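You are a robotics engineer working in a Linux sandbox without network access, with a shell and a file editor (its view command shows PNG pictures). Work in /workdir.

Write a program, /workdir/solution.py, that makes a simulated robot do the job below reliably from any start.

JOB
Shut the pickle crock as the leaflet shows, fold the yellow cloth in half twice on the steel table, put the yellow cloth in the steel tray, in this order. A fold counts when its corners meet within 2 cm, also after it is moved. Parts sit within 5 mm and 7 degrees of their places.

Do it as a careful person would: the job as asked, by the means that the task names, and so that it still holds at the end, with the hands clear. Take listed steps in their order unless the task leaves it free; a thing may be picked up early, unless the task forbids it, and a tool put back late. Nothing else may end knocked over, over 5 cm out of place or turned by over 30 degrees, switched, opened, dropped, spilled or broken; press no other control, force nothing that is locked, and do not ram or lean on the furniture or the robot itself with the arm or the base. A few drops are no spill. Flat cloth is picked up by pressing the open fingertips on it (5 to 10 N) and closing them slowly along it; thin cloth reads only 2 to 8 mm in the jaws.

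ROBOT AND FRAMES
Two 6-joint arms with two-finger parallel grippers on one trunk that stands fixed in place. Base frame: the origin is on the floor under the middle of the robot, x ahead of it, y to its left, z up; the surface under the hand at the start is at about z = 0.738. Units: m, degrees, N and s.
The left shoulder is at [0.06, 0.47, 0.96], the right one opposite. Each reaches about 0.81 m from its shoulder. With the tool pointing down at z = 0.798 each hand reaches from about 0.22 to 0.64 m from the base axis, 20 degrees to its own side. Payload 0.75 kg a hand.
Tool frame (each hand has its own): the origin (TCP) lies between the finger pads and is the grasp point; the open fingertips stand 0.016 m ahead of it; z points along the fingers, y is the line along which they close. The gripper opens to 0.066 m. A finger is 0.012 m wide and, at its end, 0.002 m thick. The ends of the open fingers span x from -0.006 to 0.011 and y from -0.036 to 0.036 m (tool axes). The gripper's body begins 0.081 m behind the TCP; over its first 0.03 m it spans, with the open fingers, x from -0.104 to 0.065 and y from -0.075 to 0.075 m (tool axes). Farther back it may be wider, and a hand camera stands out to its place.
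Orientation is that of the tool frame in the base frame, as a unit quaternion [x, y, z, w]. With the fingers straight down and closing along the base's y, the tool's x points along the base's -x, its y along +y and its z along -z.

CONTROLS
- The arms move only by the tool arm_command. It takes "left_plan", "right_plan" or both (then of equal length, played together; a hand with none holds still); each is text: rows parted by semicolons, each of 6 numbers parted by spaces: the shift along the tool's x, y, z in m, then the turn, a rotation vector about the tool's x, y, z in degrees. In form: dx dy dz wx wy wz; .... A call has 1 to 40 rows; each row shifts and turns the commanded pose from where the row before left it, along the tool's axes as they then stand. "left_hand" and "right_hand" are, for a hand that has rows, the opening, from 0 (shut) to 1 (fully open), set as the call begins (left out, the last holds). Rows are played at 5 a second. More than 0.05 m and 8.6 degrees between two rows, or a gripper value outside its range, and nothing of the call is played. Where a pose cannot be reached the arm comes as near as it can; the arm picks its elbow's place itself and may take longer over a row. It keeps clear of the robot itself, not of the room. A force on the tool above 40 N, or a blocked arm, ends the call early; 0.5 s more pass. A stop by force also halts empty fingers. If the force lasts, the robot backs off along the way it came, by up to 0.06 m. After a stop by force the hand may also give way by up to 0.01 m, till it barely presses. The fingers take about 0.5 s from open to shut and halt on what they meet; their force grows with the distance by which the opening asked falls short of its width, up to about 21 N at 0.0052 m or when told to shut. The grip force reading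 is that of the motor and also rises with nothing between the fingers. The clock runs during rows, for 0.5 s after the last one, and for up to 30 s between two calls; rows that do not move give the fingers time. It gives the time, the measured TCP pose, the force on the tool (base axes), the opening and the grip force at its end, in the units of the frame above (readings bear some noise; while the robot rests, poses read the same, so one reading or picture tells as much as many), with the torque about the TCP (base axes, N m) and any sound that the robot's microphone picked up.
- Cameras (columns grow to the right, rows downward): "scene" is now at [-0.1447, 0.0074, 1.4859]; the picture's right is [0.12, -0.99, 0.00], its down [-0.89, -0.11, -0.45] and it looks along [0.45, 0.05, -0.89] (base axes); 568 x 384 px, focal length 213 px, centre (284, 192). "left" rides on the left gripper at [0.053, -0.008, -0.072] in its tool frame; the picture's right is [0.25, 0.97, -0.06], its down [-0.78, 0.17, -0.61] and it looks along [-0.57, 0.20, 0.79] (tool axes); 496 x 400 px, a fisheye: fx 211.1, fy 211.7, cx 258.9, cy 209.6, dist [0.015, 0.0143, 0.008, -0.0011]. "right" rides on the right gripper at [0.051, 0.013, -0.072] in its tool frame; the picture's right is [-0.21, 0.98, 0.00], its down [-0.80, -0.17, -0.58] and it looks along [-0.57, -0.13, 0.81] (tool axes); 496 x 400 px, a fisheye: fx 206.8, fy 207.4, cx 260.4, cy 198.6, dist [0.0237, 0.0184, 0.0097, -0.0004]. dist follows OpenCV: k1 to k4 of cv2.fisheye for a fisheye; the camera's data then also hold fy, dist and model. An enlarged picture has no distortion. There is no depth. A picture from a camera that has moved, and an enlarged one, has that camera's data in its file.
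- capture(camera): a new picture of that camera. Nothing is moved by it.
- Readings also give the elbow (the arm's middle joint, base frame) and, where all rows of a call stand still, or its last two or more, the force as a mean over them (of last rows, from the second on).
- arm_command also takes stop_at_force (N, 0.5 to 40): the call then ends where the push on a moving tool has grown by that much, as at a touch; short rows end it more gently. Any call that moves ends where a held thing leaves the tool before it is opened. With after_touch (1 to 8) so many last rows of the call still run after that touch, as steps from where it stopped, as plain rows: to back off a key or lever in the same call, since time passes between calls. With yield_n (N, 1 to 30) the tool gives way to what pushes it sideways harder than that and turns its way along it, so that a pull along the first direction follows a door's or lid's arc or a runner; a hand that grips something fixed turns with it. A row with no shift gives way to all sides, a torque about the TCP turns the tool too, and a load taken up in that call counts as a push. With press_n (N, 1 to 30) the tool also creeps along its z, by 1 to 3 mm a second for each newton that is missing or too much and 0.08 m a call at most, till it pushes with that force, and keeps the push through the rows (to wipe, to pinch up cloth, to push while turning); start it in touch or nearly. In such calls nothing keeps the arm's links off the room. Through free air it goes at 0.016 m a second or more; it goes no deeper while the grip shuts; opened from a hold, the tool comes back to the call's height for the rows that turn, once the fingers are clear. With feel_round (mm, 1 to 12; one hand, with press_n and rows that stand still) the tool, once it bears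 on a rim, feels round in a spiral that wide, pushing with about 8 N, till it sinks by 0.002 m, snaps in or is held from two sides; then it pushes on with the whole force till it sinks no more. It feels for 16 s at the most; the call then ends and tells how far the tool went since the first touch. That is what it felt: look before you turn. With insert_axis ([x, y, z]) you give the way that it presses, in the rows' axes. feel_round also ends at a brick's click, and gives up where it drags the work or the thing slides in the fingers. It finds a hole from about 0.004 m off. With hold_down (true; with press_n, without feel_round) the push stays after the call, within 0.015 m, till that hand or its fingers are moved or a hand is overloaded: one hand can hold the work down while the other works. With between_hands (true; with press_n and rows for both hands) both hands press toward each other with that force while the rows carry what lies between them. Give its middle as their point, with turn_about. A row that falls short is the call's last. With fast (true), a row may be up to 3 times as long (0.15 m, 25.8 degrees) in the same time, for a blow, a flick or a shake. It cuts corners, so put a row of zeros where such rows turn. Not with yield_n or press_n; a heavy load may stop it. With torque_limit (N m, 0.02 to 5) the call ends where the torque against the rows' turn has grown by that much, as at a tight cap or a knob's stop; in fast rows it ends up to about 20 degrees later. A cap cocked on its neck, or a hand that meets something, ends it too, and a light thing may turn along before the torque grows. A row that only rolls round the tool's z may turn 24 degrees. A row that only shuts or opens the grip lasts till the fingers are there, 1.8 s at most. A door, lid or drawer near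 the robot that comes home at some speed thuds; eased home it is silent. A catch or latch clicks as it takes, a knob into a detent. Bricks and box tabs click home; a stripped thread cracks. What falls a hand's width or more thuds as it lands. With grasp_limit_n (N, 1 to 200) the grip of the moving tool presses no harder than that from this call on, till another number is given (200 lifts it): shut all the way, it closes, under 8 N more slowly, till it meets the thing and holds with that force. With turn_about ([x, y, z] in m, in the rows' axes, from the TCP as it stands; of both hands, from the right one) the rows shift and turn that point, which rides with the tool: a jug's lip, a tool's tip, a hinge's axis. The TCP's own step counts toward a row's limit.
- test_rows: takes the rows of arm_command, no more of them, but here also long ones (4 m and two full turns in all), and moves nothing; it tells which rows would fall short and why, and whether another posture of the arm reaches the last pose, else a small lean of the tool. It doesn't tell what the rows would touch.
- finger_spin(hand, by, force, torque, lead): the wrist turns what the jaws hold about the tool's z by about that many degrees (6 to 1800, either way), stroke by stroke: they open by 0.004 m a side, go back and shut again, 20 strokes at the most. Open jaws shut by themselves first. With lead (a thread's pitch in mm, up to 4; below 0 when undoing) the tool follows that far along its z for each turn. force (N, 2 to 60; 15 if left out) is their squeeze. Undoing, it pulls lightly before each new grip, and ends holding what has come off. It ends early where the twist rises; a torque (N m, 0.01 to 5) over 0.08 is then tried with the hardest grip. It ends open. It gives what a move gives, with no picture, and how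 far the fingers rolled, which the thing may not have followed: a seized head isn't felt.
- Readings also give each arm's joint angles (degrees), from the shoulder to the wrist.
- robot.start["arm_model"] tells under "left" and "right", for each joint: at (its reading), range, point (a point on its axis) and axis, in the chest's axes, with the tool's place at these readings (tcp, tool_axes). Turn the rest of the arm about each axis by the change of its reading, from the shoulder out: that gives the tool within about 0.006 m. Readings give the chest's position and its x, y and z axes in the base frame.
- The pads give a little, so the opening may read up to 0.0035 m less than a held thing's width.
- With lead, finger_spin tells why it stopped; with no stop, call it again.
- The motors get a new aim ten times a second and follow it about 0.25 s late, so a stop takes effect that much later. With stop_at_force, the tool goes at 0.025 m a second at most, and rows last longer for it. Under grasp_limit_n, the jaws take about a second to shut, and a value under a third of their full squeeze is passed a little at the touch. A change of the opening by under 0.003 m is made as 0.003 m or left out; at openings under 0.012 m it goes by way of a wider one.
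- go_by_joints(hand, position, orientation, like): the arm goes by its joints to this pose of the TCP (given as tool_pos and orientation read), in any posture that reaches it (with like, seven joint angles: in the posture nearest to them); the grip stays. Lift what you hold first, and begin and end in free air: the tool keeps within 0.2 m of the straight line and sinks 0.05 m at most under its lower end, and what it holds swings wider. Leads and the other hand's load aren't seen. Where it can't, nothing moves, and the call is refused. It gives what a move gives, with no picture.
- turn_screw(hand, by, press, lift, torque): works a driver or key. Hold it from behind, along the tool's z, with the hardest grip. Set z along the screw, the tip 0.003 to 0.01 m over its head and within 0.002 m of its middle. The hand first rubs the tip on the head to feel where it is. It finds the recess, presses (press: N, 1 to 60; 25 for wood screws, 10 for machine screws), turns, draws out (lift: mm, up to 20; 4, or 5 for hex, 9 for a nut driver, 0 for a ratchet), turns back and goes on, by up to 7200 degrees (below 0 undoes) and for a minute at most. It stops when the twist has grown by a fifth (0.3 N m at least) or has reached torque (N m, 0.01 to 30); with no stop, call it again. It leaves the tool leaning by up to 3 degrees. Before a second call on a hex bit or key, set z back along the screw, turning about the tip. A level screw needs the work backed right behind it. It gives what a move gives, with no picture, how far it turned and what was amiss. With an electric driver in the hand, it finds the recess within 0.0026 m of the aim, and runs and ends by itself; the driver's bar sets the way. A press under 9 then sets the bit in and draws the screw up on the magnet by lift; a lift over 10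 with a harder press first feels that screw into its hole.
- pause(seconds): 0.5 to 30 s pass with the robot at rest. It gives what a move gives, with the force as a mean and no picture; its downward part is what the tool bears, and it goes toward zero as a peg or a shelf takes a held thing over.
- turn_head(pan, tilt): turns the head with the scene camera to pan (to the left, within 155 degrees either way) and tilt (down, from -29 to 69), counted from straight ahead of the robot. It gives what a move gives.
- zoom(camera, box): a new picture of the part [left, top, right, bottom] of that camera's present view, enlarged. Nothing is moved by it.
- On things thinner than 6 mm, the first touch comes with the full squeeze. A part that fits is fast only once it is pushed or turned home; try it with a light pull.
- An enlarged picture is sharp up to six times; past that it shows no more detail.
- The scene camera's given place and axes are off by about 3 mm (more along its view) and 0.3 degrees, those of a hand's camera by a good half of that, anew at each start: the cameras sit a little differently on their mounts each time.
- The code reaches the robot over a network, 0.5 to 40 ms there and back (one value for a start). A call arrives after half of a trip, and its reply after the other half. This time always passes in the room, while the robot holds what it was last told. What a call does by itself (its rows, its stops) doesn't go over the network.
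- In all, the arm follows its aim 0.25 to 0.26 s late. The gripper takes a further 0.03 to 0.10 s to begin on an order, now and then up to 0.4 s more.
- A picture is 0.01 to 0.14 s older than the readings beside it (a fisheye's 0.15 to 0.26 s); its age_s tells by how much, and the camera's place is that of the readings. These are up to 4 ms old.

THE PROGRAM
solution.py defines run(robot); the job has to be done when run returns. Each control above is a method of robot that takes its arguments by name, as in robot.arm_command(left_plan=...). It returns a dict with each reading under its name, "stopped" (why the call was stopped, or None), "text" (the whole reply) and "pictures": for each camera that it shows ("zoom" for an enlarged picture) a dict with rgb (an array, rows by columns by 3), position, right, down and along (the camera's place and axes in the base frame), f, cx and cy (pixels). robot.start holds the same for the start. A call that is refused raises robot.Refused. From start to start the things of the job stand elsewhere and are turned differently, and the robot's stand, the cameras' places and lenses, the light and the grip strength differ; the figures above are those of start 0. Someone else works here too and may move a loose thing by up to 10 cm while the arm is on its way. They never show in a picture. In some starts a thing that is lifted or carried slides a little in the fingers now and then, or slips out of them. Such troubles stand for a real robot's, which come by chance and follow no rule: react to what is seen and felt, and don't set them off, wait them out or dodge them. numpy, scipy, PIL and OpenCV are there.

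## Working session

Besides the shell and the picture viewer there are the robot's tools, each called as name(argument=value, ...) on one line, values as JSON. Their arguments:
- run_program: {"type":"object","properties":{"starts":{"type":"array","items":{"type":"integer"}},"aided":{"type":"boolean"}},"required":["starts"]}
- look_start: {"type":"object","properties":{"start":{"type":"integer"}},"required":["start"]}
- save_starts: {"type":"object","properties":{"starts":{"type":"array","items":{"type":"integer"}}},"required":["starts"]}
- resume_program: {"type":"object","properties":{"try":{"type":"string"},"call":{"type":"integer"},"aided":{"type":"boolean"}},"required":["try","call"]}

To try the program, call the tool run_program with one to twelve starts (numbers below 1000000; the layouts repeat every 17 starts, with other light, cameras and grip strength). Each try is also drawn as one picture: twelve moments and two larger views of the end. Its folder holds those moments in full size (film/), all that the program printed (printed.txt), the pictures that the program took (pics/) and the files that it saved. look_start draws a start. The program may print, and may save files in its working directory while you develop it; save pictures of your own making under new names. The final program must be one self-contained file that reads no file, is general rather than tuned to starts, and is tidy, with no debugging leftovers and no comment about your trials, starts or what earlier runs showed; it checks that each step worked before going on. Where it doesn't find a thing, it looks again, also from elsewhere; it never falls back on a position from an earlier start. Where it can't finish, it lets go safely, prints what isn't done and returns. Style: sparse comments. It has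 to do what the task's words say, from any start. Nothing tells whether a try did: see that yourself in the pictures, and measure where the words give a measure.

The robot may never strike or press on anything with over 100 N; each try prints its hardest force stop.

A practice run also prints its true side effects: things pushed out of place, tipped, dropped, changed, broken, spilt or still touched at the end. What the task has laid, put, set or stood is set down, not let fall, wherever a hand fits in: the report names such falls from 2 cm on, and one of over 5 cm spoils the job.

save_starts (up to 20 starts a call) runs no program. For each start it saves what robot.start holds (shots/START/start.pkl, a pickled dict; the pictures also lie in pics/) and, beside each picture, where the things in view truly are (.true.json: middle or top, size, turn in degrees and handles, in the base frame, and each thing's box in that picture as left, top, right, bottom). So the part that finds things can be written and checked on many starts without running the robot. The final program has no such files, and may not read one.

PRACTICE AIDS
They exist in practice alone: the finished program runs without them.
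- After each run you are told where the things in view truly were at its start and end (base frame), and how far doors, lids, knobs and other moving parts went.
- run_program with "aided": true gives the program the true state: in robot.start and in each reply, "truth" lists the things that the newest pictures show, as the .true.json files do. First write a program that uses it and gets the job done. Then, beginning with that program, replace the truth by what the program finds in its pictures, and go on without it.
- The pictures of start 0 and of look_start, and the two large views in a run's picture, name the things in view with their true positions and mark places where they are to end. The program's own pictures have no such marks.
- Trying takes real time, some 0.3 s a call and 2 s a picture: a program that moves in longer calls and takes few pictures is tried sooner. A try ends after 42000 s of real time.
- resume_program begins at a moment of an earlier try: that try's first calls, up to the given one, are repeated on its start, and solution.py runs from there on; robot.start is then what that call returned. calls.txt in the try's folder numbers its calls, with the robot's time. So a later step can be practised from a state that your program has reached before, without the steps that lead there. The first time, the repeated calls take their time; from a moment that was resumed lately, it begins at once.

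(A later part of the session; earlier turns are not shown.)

```bash
cd /workdir/dev; ls; cat mk; cat m_motion.py
```

```text
a1.py
a10.py
a11.py
a12.py
a13.py
a14.py
a15.py
a16.py
a17.py
a18.py
a19.py
a2.py
a20.py
a21.py
a22.py
a23.py
a24.py
a25.py
a26.py
a27.py
a28.py
a29.py
a3.py
a30.py
a31.py
a4.py
a5.py
a6.py
a7.py
a8.py
a9.py
base.py
cal.pkl
crop.py
d2
d3
dd
ed.py
env.py
f1.py
f2.py
ids.py
kin.py
last.py
lay.py
lg.py
lint.py
m_cloth.py
m_crock.py
m_motion.py
m_scene.py
m_shapes.py
m_vision.py
mk
mont.py
o1.txt
o2.txt
old
p.py
q.py
q2.py
r1.py
rec.py
rings.pkl
show.py
survey.py
t1.py
t10.py
t11.py
t12.py
t13.py
t14.py
t15.py
t16.py
t17.py
t18.py
t19.py
t2.py
t20.py
t21.py
t22.py
t23.py
t24.py
t25.py
t26.py
t27.py
t28.py
t29.py
t3.py
t30.py
t31.py
t32.py
t33.py
t34.py
t35.py
t4.py
t5.py
t6.py
t7.py
t8.py
t9.py
x.py
cd /workdir/dev; cat m_motion.py m_vision.py m_scene.py m_shapes.py m_crock.py m_cloth.py rec.py ids.py x.py $@ > ../solution.py; python -m py_compile ../solution.py
 python lint.py
"""Shuts the pickle crock, folds the yellow cloth twice and lays it in the steel tray."""
from dataclasses import dataclass
from functools import cached_property
from itertools import product

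import cv2
import numpy as np
from scipy import ndimage as ndi
from scipy.optimize import least_squares
from scipy.spatial.transform import Rotation as Rot

UP = np.array([0.0, 0.0, 1.0])
DOWN = Rot.from_quat([0, 1, 0, 0])
HANDS = ("left", "right")

# Arm and gripper (m)
UPPER_ARM, FOREARM, HAND_LENGTH = 0.30588, 0.3, 0.19975
TIP = 0.016
FULL_OPENING = 0.066
HAND_BOXES = (((-0.024, 0.024), 0.045, (-0.081, -0.035)), ((-0.036, 0.036), 0.075, (-0.105, -0.081)),
              ((-0.036, 0.036), 0.036, (-0.235, -0.105)), ((0.045, 0.068), 0.022, (-0.095, -0.06)),
              ((-0.117, -0.07), 0.024, (-0.135, -0.085)))
HAND_POINTS = np.array([point for x, y, z in HAND_BOXES
                        for point in product(np.linspace(*x, 4), np.linspace(-y, y, 9), np.linspace(*z, 4))]
                       + list(product((-0.006, 0.011), (-0.036, 0.036), (-0.01, TIP))))


class Setback(Exception):
    """A step did not work out."""


def persist(step, tries):
    for _ in range(tries - 1):
        try:
            return step()
        except Setback as setback:
            dbg('SETBACK', setback)
            print(f"Trying again: {setback}")
    return step()


# ---------------------------------------------------------------- geometry

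def length(v):
    return np.linalg.norm(v, axis=-1)


def unit(v):
    return v / np.maximum(length(v), 1e-12)[..., None]


def level(v):
    return v * np.array([1.0, 1.0, 0.0])


def at_height(p, z):
    return np.array([p[0], p[1], z])


def heading(v):
    return np.arctan2(v[1], v[0])


def direction(angle):
    return np.array([np.cos(angle), np.sin(angle), 0.0])


def wrap(angle, period=2 * np.pi):
    return (angle + period / 2) % period - period / 2


def attitude(yaw, lean=0.0):
    """Fingers down, closing across the heading `yaw`, their tips swung along it by `lean`."""
    return Rot.from_euler("ZY", [yaw, -lean]) * DOWN


def swing(start, end):
    """The least turn that takes one unit vector to another."""
    return Rot.from_rotvec(unit(np.cross(start, end)) * np.arccos(np.clip(start @ end, -1, 1)))


def grid(centre, yaw, half_x, half_y, cell):
    a, b = np.meshgrid(np.arange(-half_x, half_x, cell), np.arange(-half_y, half_y, cell), indexing="ij")
    return centre + a[..., None] * direction(yaw) + b[..., None] * direction(yaw + np.pi / 2)


def box_corners(centre, yaw, size):
    return np.array([centre + direction(yaw) * size[0] * a / 2 + direction(yaw + np.pi / 2) * size[1] * b / 2
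                     for a, b in ((-1, -1), (1, -1), (1, 1), (-1, 1))])


def outside(points, centre, yaw, size):
    """How far these points lie outside a rectangle."""
    return (abs((points - centre) @ Rot.from_euler("z", yaw).as_matrix()) - np.divide(size, 2))[..., :2].max(-1)


# ---------------------------------------------------------------- motion

class Arm:
    """One arm. `pos` and `rot` are its calibrated pose; `reading` and `aim` are in the motors' terms."""

    def __init__(self, name, start):
        self.name = name
        self.side = 1 if name == "left" else -1
        self.shoulder = np.add(start["chest position"], start["arm_model"][name]["point"][1])
        self.errors = self.calibration = np.zeros(17)
        self.lead = np.zeros(3)
        self.read(start)
        self.aim = self.reading

    def read(self, reply):
        self.reading = np.array(reply[self.name + "_tool_pos"], float), Rot.from_quat(reply[self.name + "_orientation"])
        self.pos, self.rot = self.corrected(*self.reading)
        self.force = np.array(reply.get(self.name + "_mean force", reply[self.name + "_wrist_force"]))
        self.push, self.torque = self.force[2], np.array(reply[self.name + "_ft_torque"])
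        self.width = reply[self.name + "_gripper_width"]

    def links(self, pos, rot):
        wrist = pos - HAND_LENGTH * rot.apply(UP)
        out = wrist - self.shoulder
        span = min(length(out), UPPER_ARM + FOREARM - 1e-6)
        slope = np.arccos(unit(out)[2]) - np.arccos((UPPER_ARM ** 2 + span ** 2 - FOREARM ** 2) / (2 * UPPER_ARM * span))
        return self.shoulder + UPPER_ARM * (np.sin(slope) * unit(level(out)) + np.cos(slope) * UP), wrist

    def error_basis(self, pos, rot):
        """How joint offsets, sag, and shifts of tool and base move the tool: one twist a column."""
        elbow, wrist = self.links(pos, rot)
        axes = rot.as_matrix().T
        across, fore = unit(np.cross(UP, wrist - self.shoulder)), unit(wrist - elbow)
        hinges = [(UP, self.shoulder), (across, self.shoulder), (across, elbow), (fore, wrist),
                  (unit(np.cross(fore, axes[2])), wrist), *((axis, pos) for axis in axes)]
        turns = [np.r_[np.cross(axis, pos - point), axis] for axis, point in hinges]
        ahead = np.cross(across, UP)
        sags = [turns[1] * (unit(elbow - self.shoulder) @ ahead - 0.5), turns[2] * (fore @ ahead - 1),
                turns[4] * (axes[2] @ ahead)]
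        return np.transpose(turns + sags + [np.r_[axis, 0, 0, 0] for axis in (*axes, *np.eye(3))])

    def likely_errors(self):
        """Maps unit normals to the arm's own errors, which mostly cancel at the fingertips."""
        spread = np.r_[0.025, 0.015, 0.02, 0.04, 0.035, 0.003, 0.003, 0.05, [0.005] * 3, [0.0015] * 3]
        shift = self.error_basis(np.array([0.42, 0.22 * self.side, 0.88]), attitude(-0.3 * self.side))[:3, :14] / 0.002
        return np.linalg.cholesky(np.linalg.inv(np.diag(spread ** -2) + shift.T @ shift))

    def trim(self, shift=(0, 0, 0)):
        """Adds a shift that holds for the work at hand to the calibration."""
        self.errors = self.calibration + np.r_[np.zeros(14), shift]
        self.pos, self.rot = self.corrected(*self.reading)

    def corrected(self, pos, rot):
        twist = self.error_basis(pos, rot) @ self.errors
        return pos + twist[:3], Rot.from_rotvec(twist[3:]) * rot

    def uncorrected(self, pos, rot):
        raw = pos, rot
        for _ in range(3):
            twist = self.error_basis(*raw) @ self.errors
            raw = pos - twist[:3], Rot.from_rotvec(-twist[3:]) * rot
        return raw

    def reaches(self, pos, rot, spare=0.012):
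        pos, rot = self.uncorrected(pos, rot)
        pos = pos + spare * unit(level(pos - self.shoulder))
        elbow, wrist = self.links(pos, rot)
        return (length(wrist - self.shoulder) < UPPER_ARM + FOREARM and elbow[2] > self.shoulder[2] + 0.05
                and length(level(wrist - self.shoulder)) > 0.22 and -0.53 < unit(wrist - elbow) @ rot.apply(UP) < 0.95)

    def within_reach(self, pos, rot):
        nearer = (pos - back * direction(self.bearing(pos)) for back in np.arange(0, 0.3, 0.004))
        return next((p for p in nearer if self.reaches(p, rot)), pos)

    def bearing(self, pos):
        return heading(pos - self.shoulder)


class Body:
    """Moves the arms through poses given in the base frame."""

    RUN_UP = ((-0.008, 0.025), (-0.008, 0.025), (-0.003, 0.025), (0.0015, 0.02), (0.0015, 0.012), (0, 0.005), (0, 0))

    def __init__(self, robot):
        self.robot = robot
        self.arms = self.left, self.right = [Arm(name, robot.start) for name in HANDS]

    def send(self, rows, still=False, **options):
        """Plays up to 40 commanded poses an arm."""
        for arm, poses in rows.items():
            steps = []
            for pos, rot in poses:
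                back = arm.aim[1].inv()
                steps.append([*back.apply(pos - arm.aim[0]), *(back * rot).as_rotvec(degrees=True)])
                arm.aim = pos, rot
            options[arm.name + "_plan"] = ";".join(" ".join(f"{v:.6f}" for v in step) for step in steps)
        reply = self.robot.arm_command(**options)
        for arm in self.arms:
            arm.read(reply)
        short = [arm for arm in rows if f"{arm.name} hand out of reach" in reply["text"]]
        failed = reply["stopped"] or short and not still
        for arm in rows if failed else short:
            arm.aim, arm.lead = arm.reading, np.zeros(3)
        if failed and not still:
            raise Setback(reply["stopped"] or "a pose is out of reach")

    def move(self, paths, speed=0.18, rest=0, opening=None, **options):
        """Takes each arm through its list of poses; the lists are equally long and run in step."""
        step = speed / 5
        turn = min(0.14, 5 * step)
        rows = {arm: [arm.aim] for arm in paths}
        for goals in zip(*paths.values()):
            legs = []
            for arm, (pos, rot) in zip(paths, goals):
                (here, held), (pos, rot) = rows[arm][-1], arm.uncorrected(pos, rot)
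                legs.append((arm, here, held, pos + arm.lead - here, (held.inv() * rot).as_rotvec()))
            count = int(np.ceil(max(max(length(d) / step, length(w) / turn, 1) for *_, d, w in legs)))
            for arm, here, held, d, w in legs:
                rows[arm] += [(here + d * k, held * Rot.from_rotvec(w * k)) for k in np.arange(1, count + 1) / count]
        rows = {arm: poses[1:] + poses[-1:] * rest for arm, poses in rows.items()}
        if opening is not None:
            options.update({arm.name + "_hand": opening / FULL_OPENING for arm in paths})
        for first in range(0, max(map(len, rows.values())), 40):
            self.send({arm: poses[first:first + 40] for arm, poses in rows.items()}, **options)

    def drag(self, paths, speed=0.05):
        """Moves on with the present lead over the true pose, and so with the present push."""
        leads = {arm: arm.lead for arm in paths}
        for arm in paths:
            arm.lead = arm.aim[0] - arm.reading[0]
        self.move({arm: [(pos, arm.aim[1] * arm.reading[1].inv() * rot) for pos, rot in poses] for arm, poses in paths.items()},
                  speed, rest=2)
        for arm in paths:
            arm.lead = leads[arm]

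    def shift(self, offsets, speed=0.05, rest=0):
        count = int(np.ceil(max(max(length(d) for d in offsets.values()) * 5 / speed, 1)))
        shares = np.minimum(np.arange(1, count + rest + 1) / count, 1)
        self.send({arm: [(arm.aim[0] + d * k, arm.aim[1]) for k in shares] for arm, d in offsets.items()})

    def grip(self, arms, opening, rows=3, shift=0.0):
        self.send({arm: [(arm.aim[0] + shift, arm.aim[1])] * rows for arm in arms}, still=True,
                  **{arm.name + "_hand": opening / FULL_OPENING for arm in arms})

    def settle(self, goals, within=0.0015, tries=5):
        """Comes down onto the goals by the same short run-up until the joints' friction is made up for."""
        for _ in range(tries):
            aside = {arm: direction(arm.bearing(pos) + np.pi / 2) for arm, (pos, _) in goals.items()}
            self.move({arm: [(pos + y * aside[arm] + z * UP, rot) for y, z in self.RUN_UP]
                       for arm, (pos, rot) in goals.items()}, speed=0.12, rest=2)
            misses = {arm: pos - arm.pos for arm, (pos, _) in goals.items()}
            goals = {arm: goal for arm, goal in goals.items() if length(misses[arm] * [1, 1, 0.2]) > within}
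            if not goals:
                return
            for arm in goals:
                arm.lead = np.clip(arm.lead + 0.8 * misses[arm], -0.015, 0.015)
```

```bash
cd /workdir/dev; cat m_cloth.py; cat t35.py; cat x.py
```

```text
# ---------------------------------------------------------------- the cloth

FLAT, STRIP, PACKET = np.array([(0.297, 0.397), (0.152, 0.397), (0.2, 0.155)])
LEAST_PLEAT, HEM = 0.0012, 0.04
HAND_SPACING, SIDE_LEAN, FULL_LEAN = 0.1, 0.46, 0.55


def by_tips(tip, rot):
    """The pose that puts the fingertips' lower corners at `tip`."""
    return tip - rot.apply([0.0025 - np.clip(0.05 * rot.apply([1, 0, 0])[2], -0.0045, 0.0045), 0, TIP]), rot


def tips_of(arm):
    return 2 * arm.pos - by_tips(arm.pos, arm.rot)[0]


def least_lean(arm, tips, yaw):
    for lean in np.linspace(0, FULL_LEAN, 11):
        if all(arm.reaches(*by_tips(tip, attitude(yaw, lean)), 0.02) for tip in tips):
            break
    return attitude(yaw, lean)


def abreast(arms, tip, ahead, roll=0.0, spacing=HAND_SPACING):
    """Both hands side by side with their jaws along `ahead`, the left one at `tip`."""
    right = np.cross(ahead, UP)
    return {arm: by_tips(tip + (arm.side < 0) * spacing * right,
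                         Rot.from_rotvec(roll * right) * attitude(heading(ahead) + arm.side * np.pi / 2, -SIDE_LEAN))
            for arm in arms}


class Outline:
    """The cloth from above. Its corners run near right, far right, far left, near left."""

    def __init__(self, corners, rim):
        self.corners, self.rim, self.centre = corners, rim, corners.mean(0)
        along, across = [-0.5, 0.5, 0.5, -0.5] @ corners, [-0.5, -0.5, 0.5, 0.5] @ corners
        self.size = np.array([length(along), length(across)])
        self.yaw = heading(along + np.cross(across, UP))
        self.ahead, self.aside = direction(self.yaw), direction(self.yaw + np.pi / 2)
        self.gaps = length(rim - corners[:, None]).min(1)

    @classmethod
    def around(cls, rim):
        yaw = wrap(np.radians(cv2.minAreaRect(rim[:, :2].astype(np.float32))[2]), np.pi / 2)
        axes = Rot.from_euler("z", yaw).as_matrix()
        low, high = np.percentile(rim @ axes, [3, 97], axis=0)
        return cls(box_corners(axes @ (low + high) / 2, yaw, high - low), rim)

    def side(self, arm):
        return self.corners[[3, 2] if arm.side > 0 else [0, 1]]

    def matches(self, size, size_within, corners_within):
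        return abs(self.size - size).max() < size_within and self.gaps.max() < corners_within


def find_corners(view, corners, edges, reaches=(10, 6, 3)):
    def shifted(x):
        return corners + np.c_[x.reshape(-1, 2), np.zeros(len(corners))]

    zeros = np.zeros(2 * len(corners))
    return shifted(fit_edges([view], lambda x, _: [(*edge, "yellow") for edge in edges(shifted(x))], zeros, zeros + 0.01, reaches)[0])


def end_edges(corners):
    """The edge between two corners, given counter-clockwise, and the first bit of either side."""
    along, steps = corners[1] - corners[0], np.linspace(0.1, 1, 20)[:, None]
    out = np.cross(unit(along), UP)
    for corner, sign in zip(corners, (1, -1)):
        yield corner + sign * steps * along / 2, 0 * steps + unit(along)
        yield corner - 0.04 * steps * out, 0 * steps + sign * out


class Cloth:
    def __init__(self, bench):
        self.bench, self.body, self.eyes, self.arms = bench, bench.body, bench.eyes, bench.body.arms
        self.holding = []
        self.folds = self.misses = 0

    def view(self):
        self.bench.park()
        return self.eyes.zoom(self.bench.cloth_rim(self.eyes.zoom(WORK_AREA, 0.68)).mean(0), 0.32)

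    def outline(self, view):
        rim = self.bench.cloth_rim(view, 0.002 + 0.002 * self.folds)
        outline = Outline(find_corners(view, Outline.around(rim).corners, lambda corners: [polygon_edge(corners)]), rim)
        dbg('look', I(outline.centre[:2]), I(outline.size), round(np.degrees(outline.yaw), 1), I(outline.gaps))
        return outline

    def find_end(self, view, end):
        """The left corner at the cloth's near (-1) or far (1) end, and the way the cloth runs there."""
        rim = self.bench.cloth_rim(view, 0.003)
        corners = Outline.around(rim[end * rim[:, 0] > max(end * rim[:, 0]) - 0.08]).corners
        right, left = find_corners(view, corners[[1, 2] if end > 0 else [3, 0]], end_edges)[::end]
        return left, np.cross(unit(left - right), UP)

    def edge_miss(self, view, arm, point, out):
        """How far beyond `point` that arm's camera sees the cloth's edge."""
        steps = np.arange(-0.025, 0.025, 0.0005)
        band = point + steps[:, None, None] * out + np.linspace(0, 0.015, 9)[:, None] * np.cross(out, UP) * np.sign(
            np.cross(out, UP) @ arm.rot.apply([1, 0, 0])) * (abs(out @ arm.rot.apply([0, 1, 0])) > 0.5)
        fall = -ndi.gaussian_filter1d(np.median(sample(view.yellow, view.pixel(band)), axis=1), 2, order=1)
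        if fall.max() < 0.04:
            raise Setback("the cloth's edge is not where it was")
        return steps[fall.argmax()] * out

    def hover(self, goals, opening, edges):
        """Brings the hands close over their goals, lined up by their own cameras with the cloth's `edges`."""
        self.body.move({arm: [(at_height(pos + [-0.04, 0.08 * arm.side, 0], self.bench.table + 0.2), rot),
                              (pos + [0, 0.02 * arm.side, 0.1], rot), (pos + 0.05 * UP, rot)]
                        for arm, (pos, rot) in goals.items()}, 0.2, opening=opening)
        goals = {arm: (pos + 0.016 * UP - 0.003 * direction(arm.bearing(pos)), rot) for arm, (pos, rot) in goals.items()}
        self.body.settle(goals, 0.002, 1 if edges else 4)
        if edges:
            for arm in goals:
                view = self.eyes.zoom(at_height(tips_of(arm), self.bench.table), 0.06, arm)
                arm.trim(-sum(self.edge_miss(view, arm, *edge) for edge in edges[arm]))
            dbg('trim', *[I(arm.errors - arm.calibration)[14:16] for arm in goals])
            self.body.settle(goals, 0.002, 4)

    def press(self, goals, opening, force, edges=None):
        """Sets the fingertips down and rolls each hand until both of them bear alike."""
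        self.hover(goals, opening, edges)
        free, rolls = {arm: (min(arm.push, 3), arm.torque / 2) for arm in goals}, {}
        for _ in range(24):
            rows = {}
            for arm, (pos, rot) in goals.items():
                push, gap, tilt = arm.push - free[arm][0], arm.pos[2] - pos[2], (rot * arm.rot.inv()).as_rotvec()
                if push > 5 and gap > 0.012 or length(tilt) > 0.15:
                    raise Setback("something is in the hand's way")
                step = max(gap, 0.004) * UP if push < 1 else (force - push) / 1100 * (UP + 0.7 * direction(arm.bearing(pos)))
                if arm in rolls or push > force - 1 and length(tilt[:2]) < 0.02:
                    axis = unit(np.cross(rot.apply([0, 1, 0]), UP))
                    twist = (arm.torque - free[arm][1]) @ axis
                    roll = rolls.setdefault(arm, np.copysign(0.007, twist) * (opening > 0.01))
                    if roll * twist < 0 or abs(tilt @ axis) > 0.11:
                        rolls[arm] = -roll / 2 if abs(twist) > 0.25 * push * opening and abs(roll) > 0.003 else 0
                    if not rolls[arm]:
                        continue
                    step, tilt = 0, rolls[arm] * axis
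                rows[arm] = [(arm.aim[0] - step * k, Rot.from_rotvec(tilt * k) * arm.aim[1]) for k in (0.3, 0.7, 1, 1, 1)]
            if not rows:
                break
            self.body.send(rows)
        dbg('press', _, *[f'z{(arm.pos - pos)[2] * 1000:.0f} r{(arm.rot * rot.inv()).as_rotvec() @ unit(np.cross(rot.apply([0, 1, 0]), UP)) * 100:.0f}' for arm, (pos, rot) in goals.items()]) if opening > .01 else 0

    def pinch(self, goals, opening, force, edges=None, shift=0.0, step=0.0):
        """Gathers a pleat and lifts it clear of the table."""
        self.press(goals, opening, force, edges)
        self.holding = list(goals)
        if edges:
            dbg('gap', *[I((tips_of(arm) - edges[arm][0][0] - self.edge_miss(self.eyes.zoom(tips_of(arm), 0.05, arm), arm, *edges[arm][0])) @ edges[arm][0][1] + arm.width / 2) for arm in goals])
        out, pressed = edges[self.body.right][0][1] if edges else UP, {arm: (tips_of(arm), *arm.aim) for arm in goals}
        for width in np.linspace(opening, 0, int(opening / 0.005))[1:]:
            roll = Rot.from_rotvec(min(step / max(width, 0.001) - step / opening, 0.2) * np.cross(UP, out))
            self.body.send({arm: [(tip + roll.apply(pos - tip) - shift * (1 - width / opening) * out, roll * rot)]
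                            for arm, (tip, pos, rot) in pressed.items()},
                           still=True, **{arm.name + "_hand": width / FULL_OPENING for arm in goals})
        for _ in range(2):
            self.body.send({arm: [(arm.reading[0] + up * UP, arm.aim[1]) for up in (0, 0.006, 0.012, 0.015, 0.015)] for arm in goals},
                           still=True)
        dbg('pinch', np.array([arm.width for arm in goals]) * 1000, I([arm.pos[2] - goals[arm][0][2] for arm in goals]))
        if min(arm.width for arm in goals) < LEAST_PLEAT:
            raise Setback("the fingers have missed the cloth")

    def let_go(self, arms, opening):
        self.holding = []
        self.body.grip(arms, opening, 4)
        self.body.move({arm: [(arm.pos + 0.03 * UP, arm.rot), (arm.pos + [0, 0.015 * arm.side, 0.07], arm.rot)] for arm in arms}, 0.08)

    def set_down(self):
        """Lays down whatever the fingers hold, drawing it out toward the middle of the table."""
        arms = self.holding
        if arms:
            tips = np.mean([tips_of(arm) for arm in arms], 0)
            drop = max(tips[2] - self.bench.table - 0.015, 0)
            step = np.array([np.sign(0.42 - tips[0]) * np.clip(2 * drop - 0.12, 0, abs(0.42 - tips[0]) + 0.08), 0, -drop])
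            self.body.send({arm: [(arm.aim[0] + k * step, arm.aim[1]) for k in np.linspace(0, 1, 20)] for arm in arms}, still=True)
            self.let_go(arms, 0.045)

    def hang_and_lay(self, goals, yaw, drop, way=1, rise=0.0):
        """Lifts the cloth until `drop` of it hangs free, and draws it out on the table away from (1) or toward the robot."""
        middle = np.mean([pos for pos, _ in goals.values()], 0)
        near = max(self.bench.near_edge, 0.25) if way > 0 else max(self.bench.near_edge + 0.035, 0.268)
        start, end = (near, min(near + drop + 0.08, self.bench.near_edge + 0.345, 0.6))[::way]

        def poses(share, x, height):
            spin, centre = Rot.from_euler("z", -share * yaw), np.array([x, middle[1], middle[2] + height])
            for pitch in np.linspace(0, 0.6, 7):
                found = {arm: (centre + spin.apply(pos - middle), Rot.from_euler("y", -pitch) * spin * rot)
                         for arm, (pos, rot) in goals.items()}
                if all(arm.reaches(*pose, 0.02) for arm, pose in found.items()):
                    break
            return found

        def follow(*stations, **options):
            self.body.move({arm: [poses(*station)[arm] for station in stations] for arm in goals}, **options)

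        raised = middle[0] + rise * drop
        follow((0, raised, drop), (0, raised + min(start - raised, 0) / 4, drop + 0.05), (1, start, drop + 0.05), speed=0.1, rest=4)
        spy('hang', round(abs(end - start) - drop, 2))
        follow((1, start, drop + 0.012), (1, end - way * (0.95 * drop - 0.02), drop - 0.018), speed=0.08)
        follow((1, end - way * 0.025, 0.028), (1, end, 0.01), speed=0.08, rest=2)
        self.let_go(goals, 0.03)

    def spread_out(self, outline):
        """Hangs the cloth up by its straighter long edge, so that it falls open, and lays it down again."""
        corners = outline.rim[np.argmax(outline.rim @ box_corners(np.zeros(3), outline.yaw, (1, 1)).T, axis=0)]
        near, far = corners[[3, 0]], corners[[2, 1]]
        end = 1 if length(far[0] - far[1]) * (far[:, 0].max() < 0.62) - outline.gaps[[1, 2]].sum() > length(near[0] - near[1]) - outline.gaps[[0, 3]].sum() + 0.02 else -1
        left, right = far if end > 0 else near
        aside = unit(left - right)
        ahead = np.cross(aside, UP)
        goals = {arm: by_tips(corner - 0.02 * end * ahead - 0.018 * arm.side * aside, attitude(heading(ahead) - arm.side * np.pi / 2, 0.5))
                 for arm, corner in zip(self.arms, (left, right))}
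        self.folds = self.misses = 0
        self.pinch(goals, 0.034, 11)
        self.hang_and_lay(goals, heading(ahead), FLAT[0] - 0.035, end, -0.4 * end)

    def fold_first(self, flat):
        """Lifts the cloth by its middle line, so that the halves hang together."""
        tips = {arm: flat.side(arm).mean(0) - 0.05 * arm.side * flat.aside + 0.001 * flat.ahead for arm in self.arms}
        goals = {arm: by_tips(tip, least_lean(arm, [tip, tip + 0.1 * UP], flat.yaw - arm.side * np.pi / 2))
                 for arm, tip in tips.items()}
        self.pinch(goals, 0.042, 11)
        self.hang_and_lay(goals, flat.yaw, FLAT[0] / 2 - 0.014)
        self.folds = 1

    def turn_strip(self, strip, near):
        """Slides the strip with a fingertip of each hand until it runs straight ahead from `near`."""
        yaw = strip.yaw + np.pi / 2 * strip.size.argmax()
        spread, turn = 0.1 * direction(yaw) + 0.035 * direction(yaw + np.pi / 2), -1.03 * yaw

        def pose(arm, share, centre):
            spin = Rot.from_euler("z", share * turn)
            tip = centre + spin.apply(arm.side * spread * (1 + 0.02 * share) - 0.02 * direction(yaw))
            lean = np.clip(2 * (length(level(tip - arm.shoulder)) - 0.32), 0.2, FULL_LEAN)
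            return by_tips(tip, Rot.from_rotvec(lean * direction(arm.bearing(tip) - np.pi / 2)) * spin
                           * attitude(-0.5 * arm.side - turn / 2))

        end = np.array([near + strip.size.max() / 2, -0.01, strip.centre[2]])
        while end[1] < 0.07 and not self.body.left.reaches(*pose(self.body.left, 1, end), 0.03):
            end[1] += 0.005
        if yaw < 0.8:
            end[1] = np.clip(strip.centre[1], end[1], end[1] + 0.03)
        turned = end - [0.06 * (yaw > 0.8), 0, 0]
        goals = {arm: pose(arm, 0, strip.centre) for arm in self.arms}
        self.press(goals, 0.004, 7)
        shares = np.linspace(0, 1, 13)[1:]
        self.body.drag({arm: [pose(arm, share, strip.centre + share * (turned - strip.centre)) for share in shares] + [pose(arm, 1, end)]
                        for arm in goals})
        self.let_go(goals, 0.004)

    def carry(self, tip, ahead, *stations, speed=0.08, rest=2, **options):
        """Takes both hands abreast through stations of (way ahead of `tip`, height over the table, roll)."""
        poses = [abreast(self.arms, at_height(tip + on * ahead, self.bench.table + up), ahead, roll, HAND_SPACING + 0.005)
                 for on, up, roll in stations]
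        self.body.move({arm: [pose[arm] for pose in poses] for arm in self.arms}, speed, rest, **options)

    def take_near_end(self, corner, ahead, rim):
        """Pushes both layers of the strip's near end up into a pleat; gives the left hand's distance from the corner."""
        right = np.cross(ahead, UP)
        notch = min((rim[(rim - corner) @ ahead < 0.003] - corner) @ right, default=0)
        inset = np.clip(notch + 0.014, 0.024, 0.03) + 0.005 * min(self.misses, 2)
        tip = at_height(corner + inset * right + (HEM / 2 - 0.002) * ahead, self.bench.table)
        self.misses += 1
        edges = {self.body.left: [(corner + inset * right, -ahead), (corner + 0.015 * ahead, -right)],
                 self.body.right: [(corner + (inset + HAND_SPACING) * right, -ahead)]}
        spy('corners', [corner])
        self.pinch(abreast(self.arms, tip, ahead, 0.035), HEM + 0.005, 12, edges, PIN, STEP)
        self.carry(tip, ahead, (0.01 + PIN, 0.055, 0))
        spy2('lifted')
        rim = self.bench.cloth_rim(self.eyes.zoom(tip + 0.05 * ahead, 0.2))
        if min((rim - tips_of(self.body.left)) @ ahead) < -0.012:
            raise Setback("the lower layer is not in the fingers")
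        return inset

    def fold_second(self, inset):
        """Draws the strip within reach by the end that the hands hold, and lays that end on the far one."""
        left = self.body.left
        far = np.array([max(self.bench.near_edge + 0.01, 0.32) + PACKET[0], (2 * tips_of(left)[1] + HAND_SPACING / 2) / 3, self.bench.table])
        self.carry(far, direction(0), (-0.26, 0.12, 0), (-0.255, 0.19, 0))
        corner, ahead = self.find_end(self.eyes.zoom(far, 0.25), 1)
        ahead = direction(0.6 * heading(ahead))
        tip = corner + (inset - 0.008) * np.cross(ahead, UP) - (HEM + 0.004) * ahead
        spy('corners', [corner])
        self.carry(tip, ahead, (-0.15, 0.155, 0), (-0.08, 0.1, 0), (-0.022, 0.05, 0), (0, 0.018, 0.1))

        # How far the fold has rolled tells how much cloth hangs slack under the fingers.
        rim = self.bench.cloth_rim(self.eyes.zoom(corner - 0.1 * ahead, 0.2), 0.008) - corner
        cuts = [rim[abs(rim @ np.cross(ahead, UP) - y) < 0.01] @ ahead for y in (0.03, 0.075, 0.12)]
        try: seen = [self.edge_miss(self.eyes.zoom(p, 0.05, arm), arm, p, ahead) @ ahead for arm in self.arms for p in [corner + (tips_of(arm) - corner) @ np.cross(ahead, UP) * np.cross(ahead, UP)]]
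        except Setback: seen = [0.099] * 2
        spy2('over', I([-c.min() for c in cuts]), I(cuts[1].max()), I(seen), I([(tips_of(arm) - corner) @ ahead for arm in self.arms]))
        self.holding, self.folds = [], 2
        for width in (0.016, 0.028, 0.04):
            self.carry(tip, ahead, (width / 2, 0.018 + width / 8, 0.25), opening=width, rest=0)
        self.carry(tip, ahead, (0.032, 0.024, 0.3), (0.032, 0.07, 0.3), speed=0.04)
        spy2('swept')
        for behind, roll in ((0.06, 0.06), (0.052, 0.03)):
            self.smooth_end(behind, roll)

    def smooth_end(self, behind, roll):
        """One finger of each hand pins the folded cloth while the other strokes its pinched end flat."""
        corner, ahead = self.find_end(self.view(), 1)
        ahead = direction(np.clip(heading(ahead), -0.08, 0.08))
        tip = corner + 0.022 * np.cross(ahead, UP) - behind * ahead
        ends = abreast(self.arms, tip + 0.035 * ahead + 0.03 * UP, ahead, roll)
        arms = [arm for arm in self.arms if arm.reaches(*ends[arm])]
        if arms:
            self.press(abreast(arms, tip, ahead, roll), 0.004, 6)
            for width in np.linspace(0.004, FULL_OPENING, 6)[1:]:
                self.body.grip(arms, width, 2, 0.007 * ahead)
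            self.let_go(arms, FULL_OPENING)
        spy2('ironed', len(arms))

    def fold(self):
        """Does the step that the cloth's outline calls for, until it lies folded twice."""
        self.set_down()
        near = max(self.bench.near_edge + 0.042, 0.268)
        for _ in range(8):
            view = self.view()
            outline = self.outline(view)
            spy('state', self.folds)
            if self.folds == 2 and outline.matches(PACKET, 0.04, 0.04):
                return
            if self.folds == 0 and outline.matches(FLAT, 0.016, 0.03):
                self.fold_first(outline)
            elif self.folds == 1 and outline.matches(STRIP, 0.018, 0.03):
                self.turn_strip(outline, near)
            elif self.folds == 1 and outline.matches(STRIP[::-1], 0.08, 0.08):
                corner, ahead = self.find_end(view, -1)
                dbg('end', I(corner[0] - near), I(corner[0] + STRIP[0] * ahead[1] - near))
                if corner[0] + min(STRIP[0] * ahead[1], 0) > near - 0.023:
                    self.fold_second(self.take_near_end(corner, ahead, outline.rim))
                else:
                    self.turn_strip(outline, near)
            else:
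                self.spread_out(outline)
        raise Setback("the cloth does not lie as it should")

    def draw_into_tray(self, packet, tray, yaw, shown):
        """Takes the folded cloth by its closed side and draws it over the tray's rim."""
        arm = self.body.right
        tip = at_height(packet.side(arm).mean(0) + (FULL_OPENING / 2 - 0.003) * packet.aside, self.bench.table + 0.004)
        rot = least_lean(arm, [tip, tip + 0.03 * packet.aside + 0.05 * UP], packet.yaw)
        self.pinch({arm: by_tips(tip, Rot.from_rotvec(0.06 * packet.ahead) * rot)}, FULL_OPENING, 14,
                   {arm: [(packet.side(arm).mean(0), -packet.aside)]}, 0, STEP * 1.5)
        spy('grasp')
        tray, yaw, share = self.bench.fit_tray(tray, yaw)
        if share < 0.42 * shown:
            raise Setback("the steel tray has been moved")
        aside = direction(yaw + np.pi / 2)
        rot = least_lean(arm, [tray + 0.19 * aside], yaw)
        stations = (0.19, 0.012), (0.16, 0.06), (0.06, 0.055), (0, 0.03), (-0.044, 0.015)
        poses = [by_tips(tray + 0.008 * direction(yaw) + min(out, (tips_of(arm) - tray) @ aside) * aside + up * UP, rot)
                 for out, up in stations]
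        self.body.move({arm: poses}, 0.06, rest=2)
        dbg('lag', I(arm.pos - poses[-1][0]))
        self.let_go([arm], 0.04)

    def put_in_tray(self):
        self.set_down()
        for _ in range(2):
            view = self.view()
            packet = self.outline(view)
            tray, yaw, shown = self.bench.find_tray()
            dbg('out', I(outside(self.bench.cloth_rim(view, TRAY[2]), tray, yaw, TRAY).max()), round(shown, 2))
            if outside(self.bench.cloth_rim(view, TRAY[2]), tray, yaw, TRAY).max() < 0.02:
                return
            if _: break
            self.draw_into_tray(packet, tray, yaw, shown)
        raise Setback("the cloth does not lie in the tray")
def main(x):
    global PIN,STEP
    c=x.c;PIN=.023;STEP=[0,.002][x.sid%2]
    persist(c.fold,4);x.miss('FOLD2',[(3,0),(2,0),(1,0)])
    t=x.r.T['cloth tray']['top'];c.put_in_tray();x.miss('TRAY',[(3,0),(2,0),(1,0)]);T=x.r.T
    dbg('TRAY at',I(np.subtract(T['yellow cloth']['centre'],T['cloth tray']['top'])),'moved',I(length(np.subtract(t,T['cloth tray']['top']))))

import traceback
class X:
    def __init__(s,robot):
        _G['x']=s;s.sid=_sid(robot);s.var=s.sid//17;s.r=_Rec(robot);s.B=Bench(s.r);s.b=s.B.body;s.B.survey();s.z=s.B.table;s.c=Cloth(s.B)
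        s.off=s.B.board-s.r.T['crock work board']['centre']-[0,0,.004]
    def corners(s): return np.array(s.r.T['yellow cloth']['own_corners'])+s.off
    def look(s):
        s.B.eyes.zoom(np.array(s.r.T['yellow cloth']['centre'])+[0,0,.02],.3);return s.corners()
    def miss(s,tag,pairs):
        C=s.corners();dbg(tag,*[((C[i]-C[j])[:2]*1000).round().astype(int) for i,j in pairs],(C[:,2]*1000-s.z*1000).astype(int),s.r.T['yellow cloth']['lies_open'],'max',I(length(level(C-C[:,None])).max()),I(length(C-C[:,None]).max()))
def spy(tag,*a):
    x=_G['x'];W=np.array([q.width*1000 for q in x.b.arms]);C=x.look()
    if tag=='corners': dbg(tag,*[I(c-C[np.argmin(length(C-c)+3*(C[:,2]-x.z))])[:2] for c in a[0]])
    else: dbg(tag,I(C[0]-[0,0,x.z]),*I(C[[3,2,1]]-level(C[0])-[0,0,x.z]),*a)
def run(robot):
    try: main(X(robot))
    except Exception as e: dbg(" < ".join(f"{f.name}:{f.lineno}" for f in traceback.extract_tb(e.__traceback__)[::-1]),repr(e)[:150])
def I(v): return (np.array(v)*1000).round().astype(int)

def _true(name,near):
    x=_G['x'];c=[t for t in x.r.last.get('truth') or [] if t['name']==name] or [x.r.T[name]]
    return min(c,key=lambda t:length(t['centre']+x.off-near))
def spy_thing(tag,th,share,*a):
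    t=_true(th.shape.name,th.foot);dbg(tag,th.shape.name[-4:],I(th.at(th.shape.height/2)-t['centre']-_G['x'].off),'tilt',np.degrees(th.axis[:2]),t['tilt'],round(share,2),*a)
def spy_grasp(th,e): dbg('grasp',I(e))
def spy_over(h,e):
    x=_G['x'];a=x.b.left;x.B.eyes.capture('left');t=_true(h.shape.name,a.pos);c=_true('pickle crock',a.pos)
    dbg('over',I(e),'true',I(np.subtract(t['centre'],c['centre'])-[0,0,.0495+h.shape.height/2]),t['tilt'])

def spy2(tag,*a):
    x=_G['x'];C=x.look();l,r=x.b.arms;u=unit(level(l.rot.apply([0,1,0])));u*=np.sign(u[0]);A=np.array([u,np.cross(UP,u),UP]).T;T=tips_of(l)
    if tag in('lifted','drawn'): dbg(tag,'sp',I(length(T-tips_of(r))),*I((C[[2,1]]-T)@A),np.array([l.width,r.width])*1000)
    else: o=at_height(C[0],x.z);dbg(tag,round(np.degrees(heading(u))),'T',I((T-o)@A),*I((C[[3,2,1]]-o)@A),*a)
    return length(C[2]-C[1])<.022 and C[2,2]-x.z>.02
```

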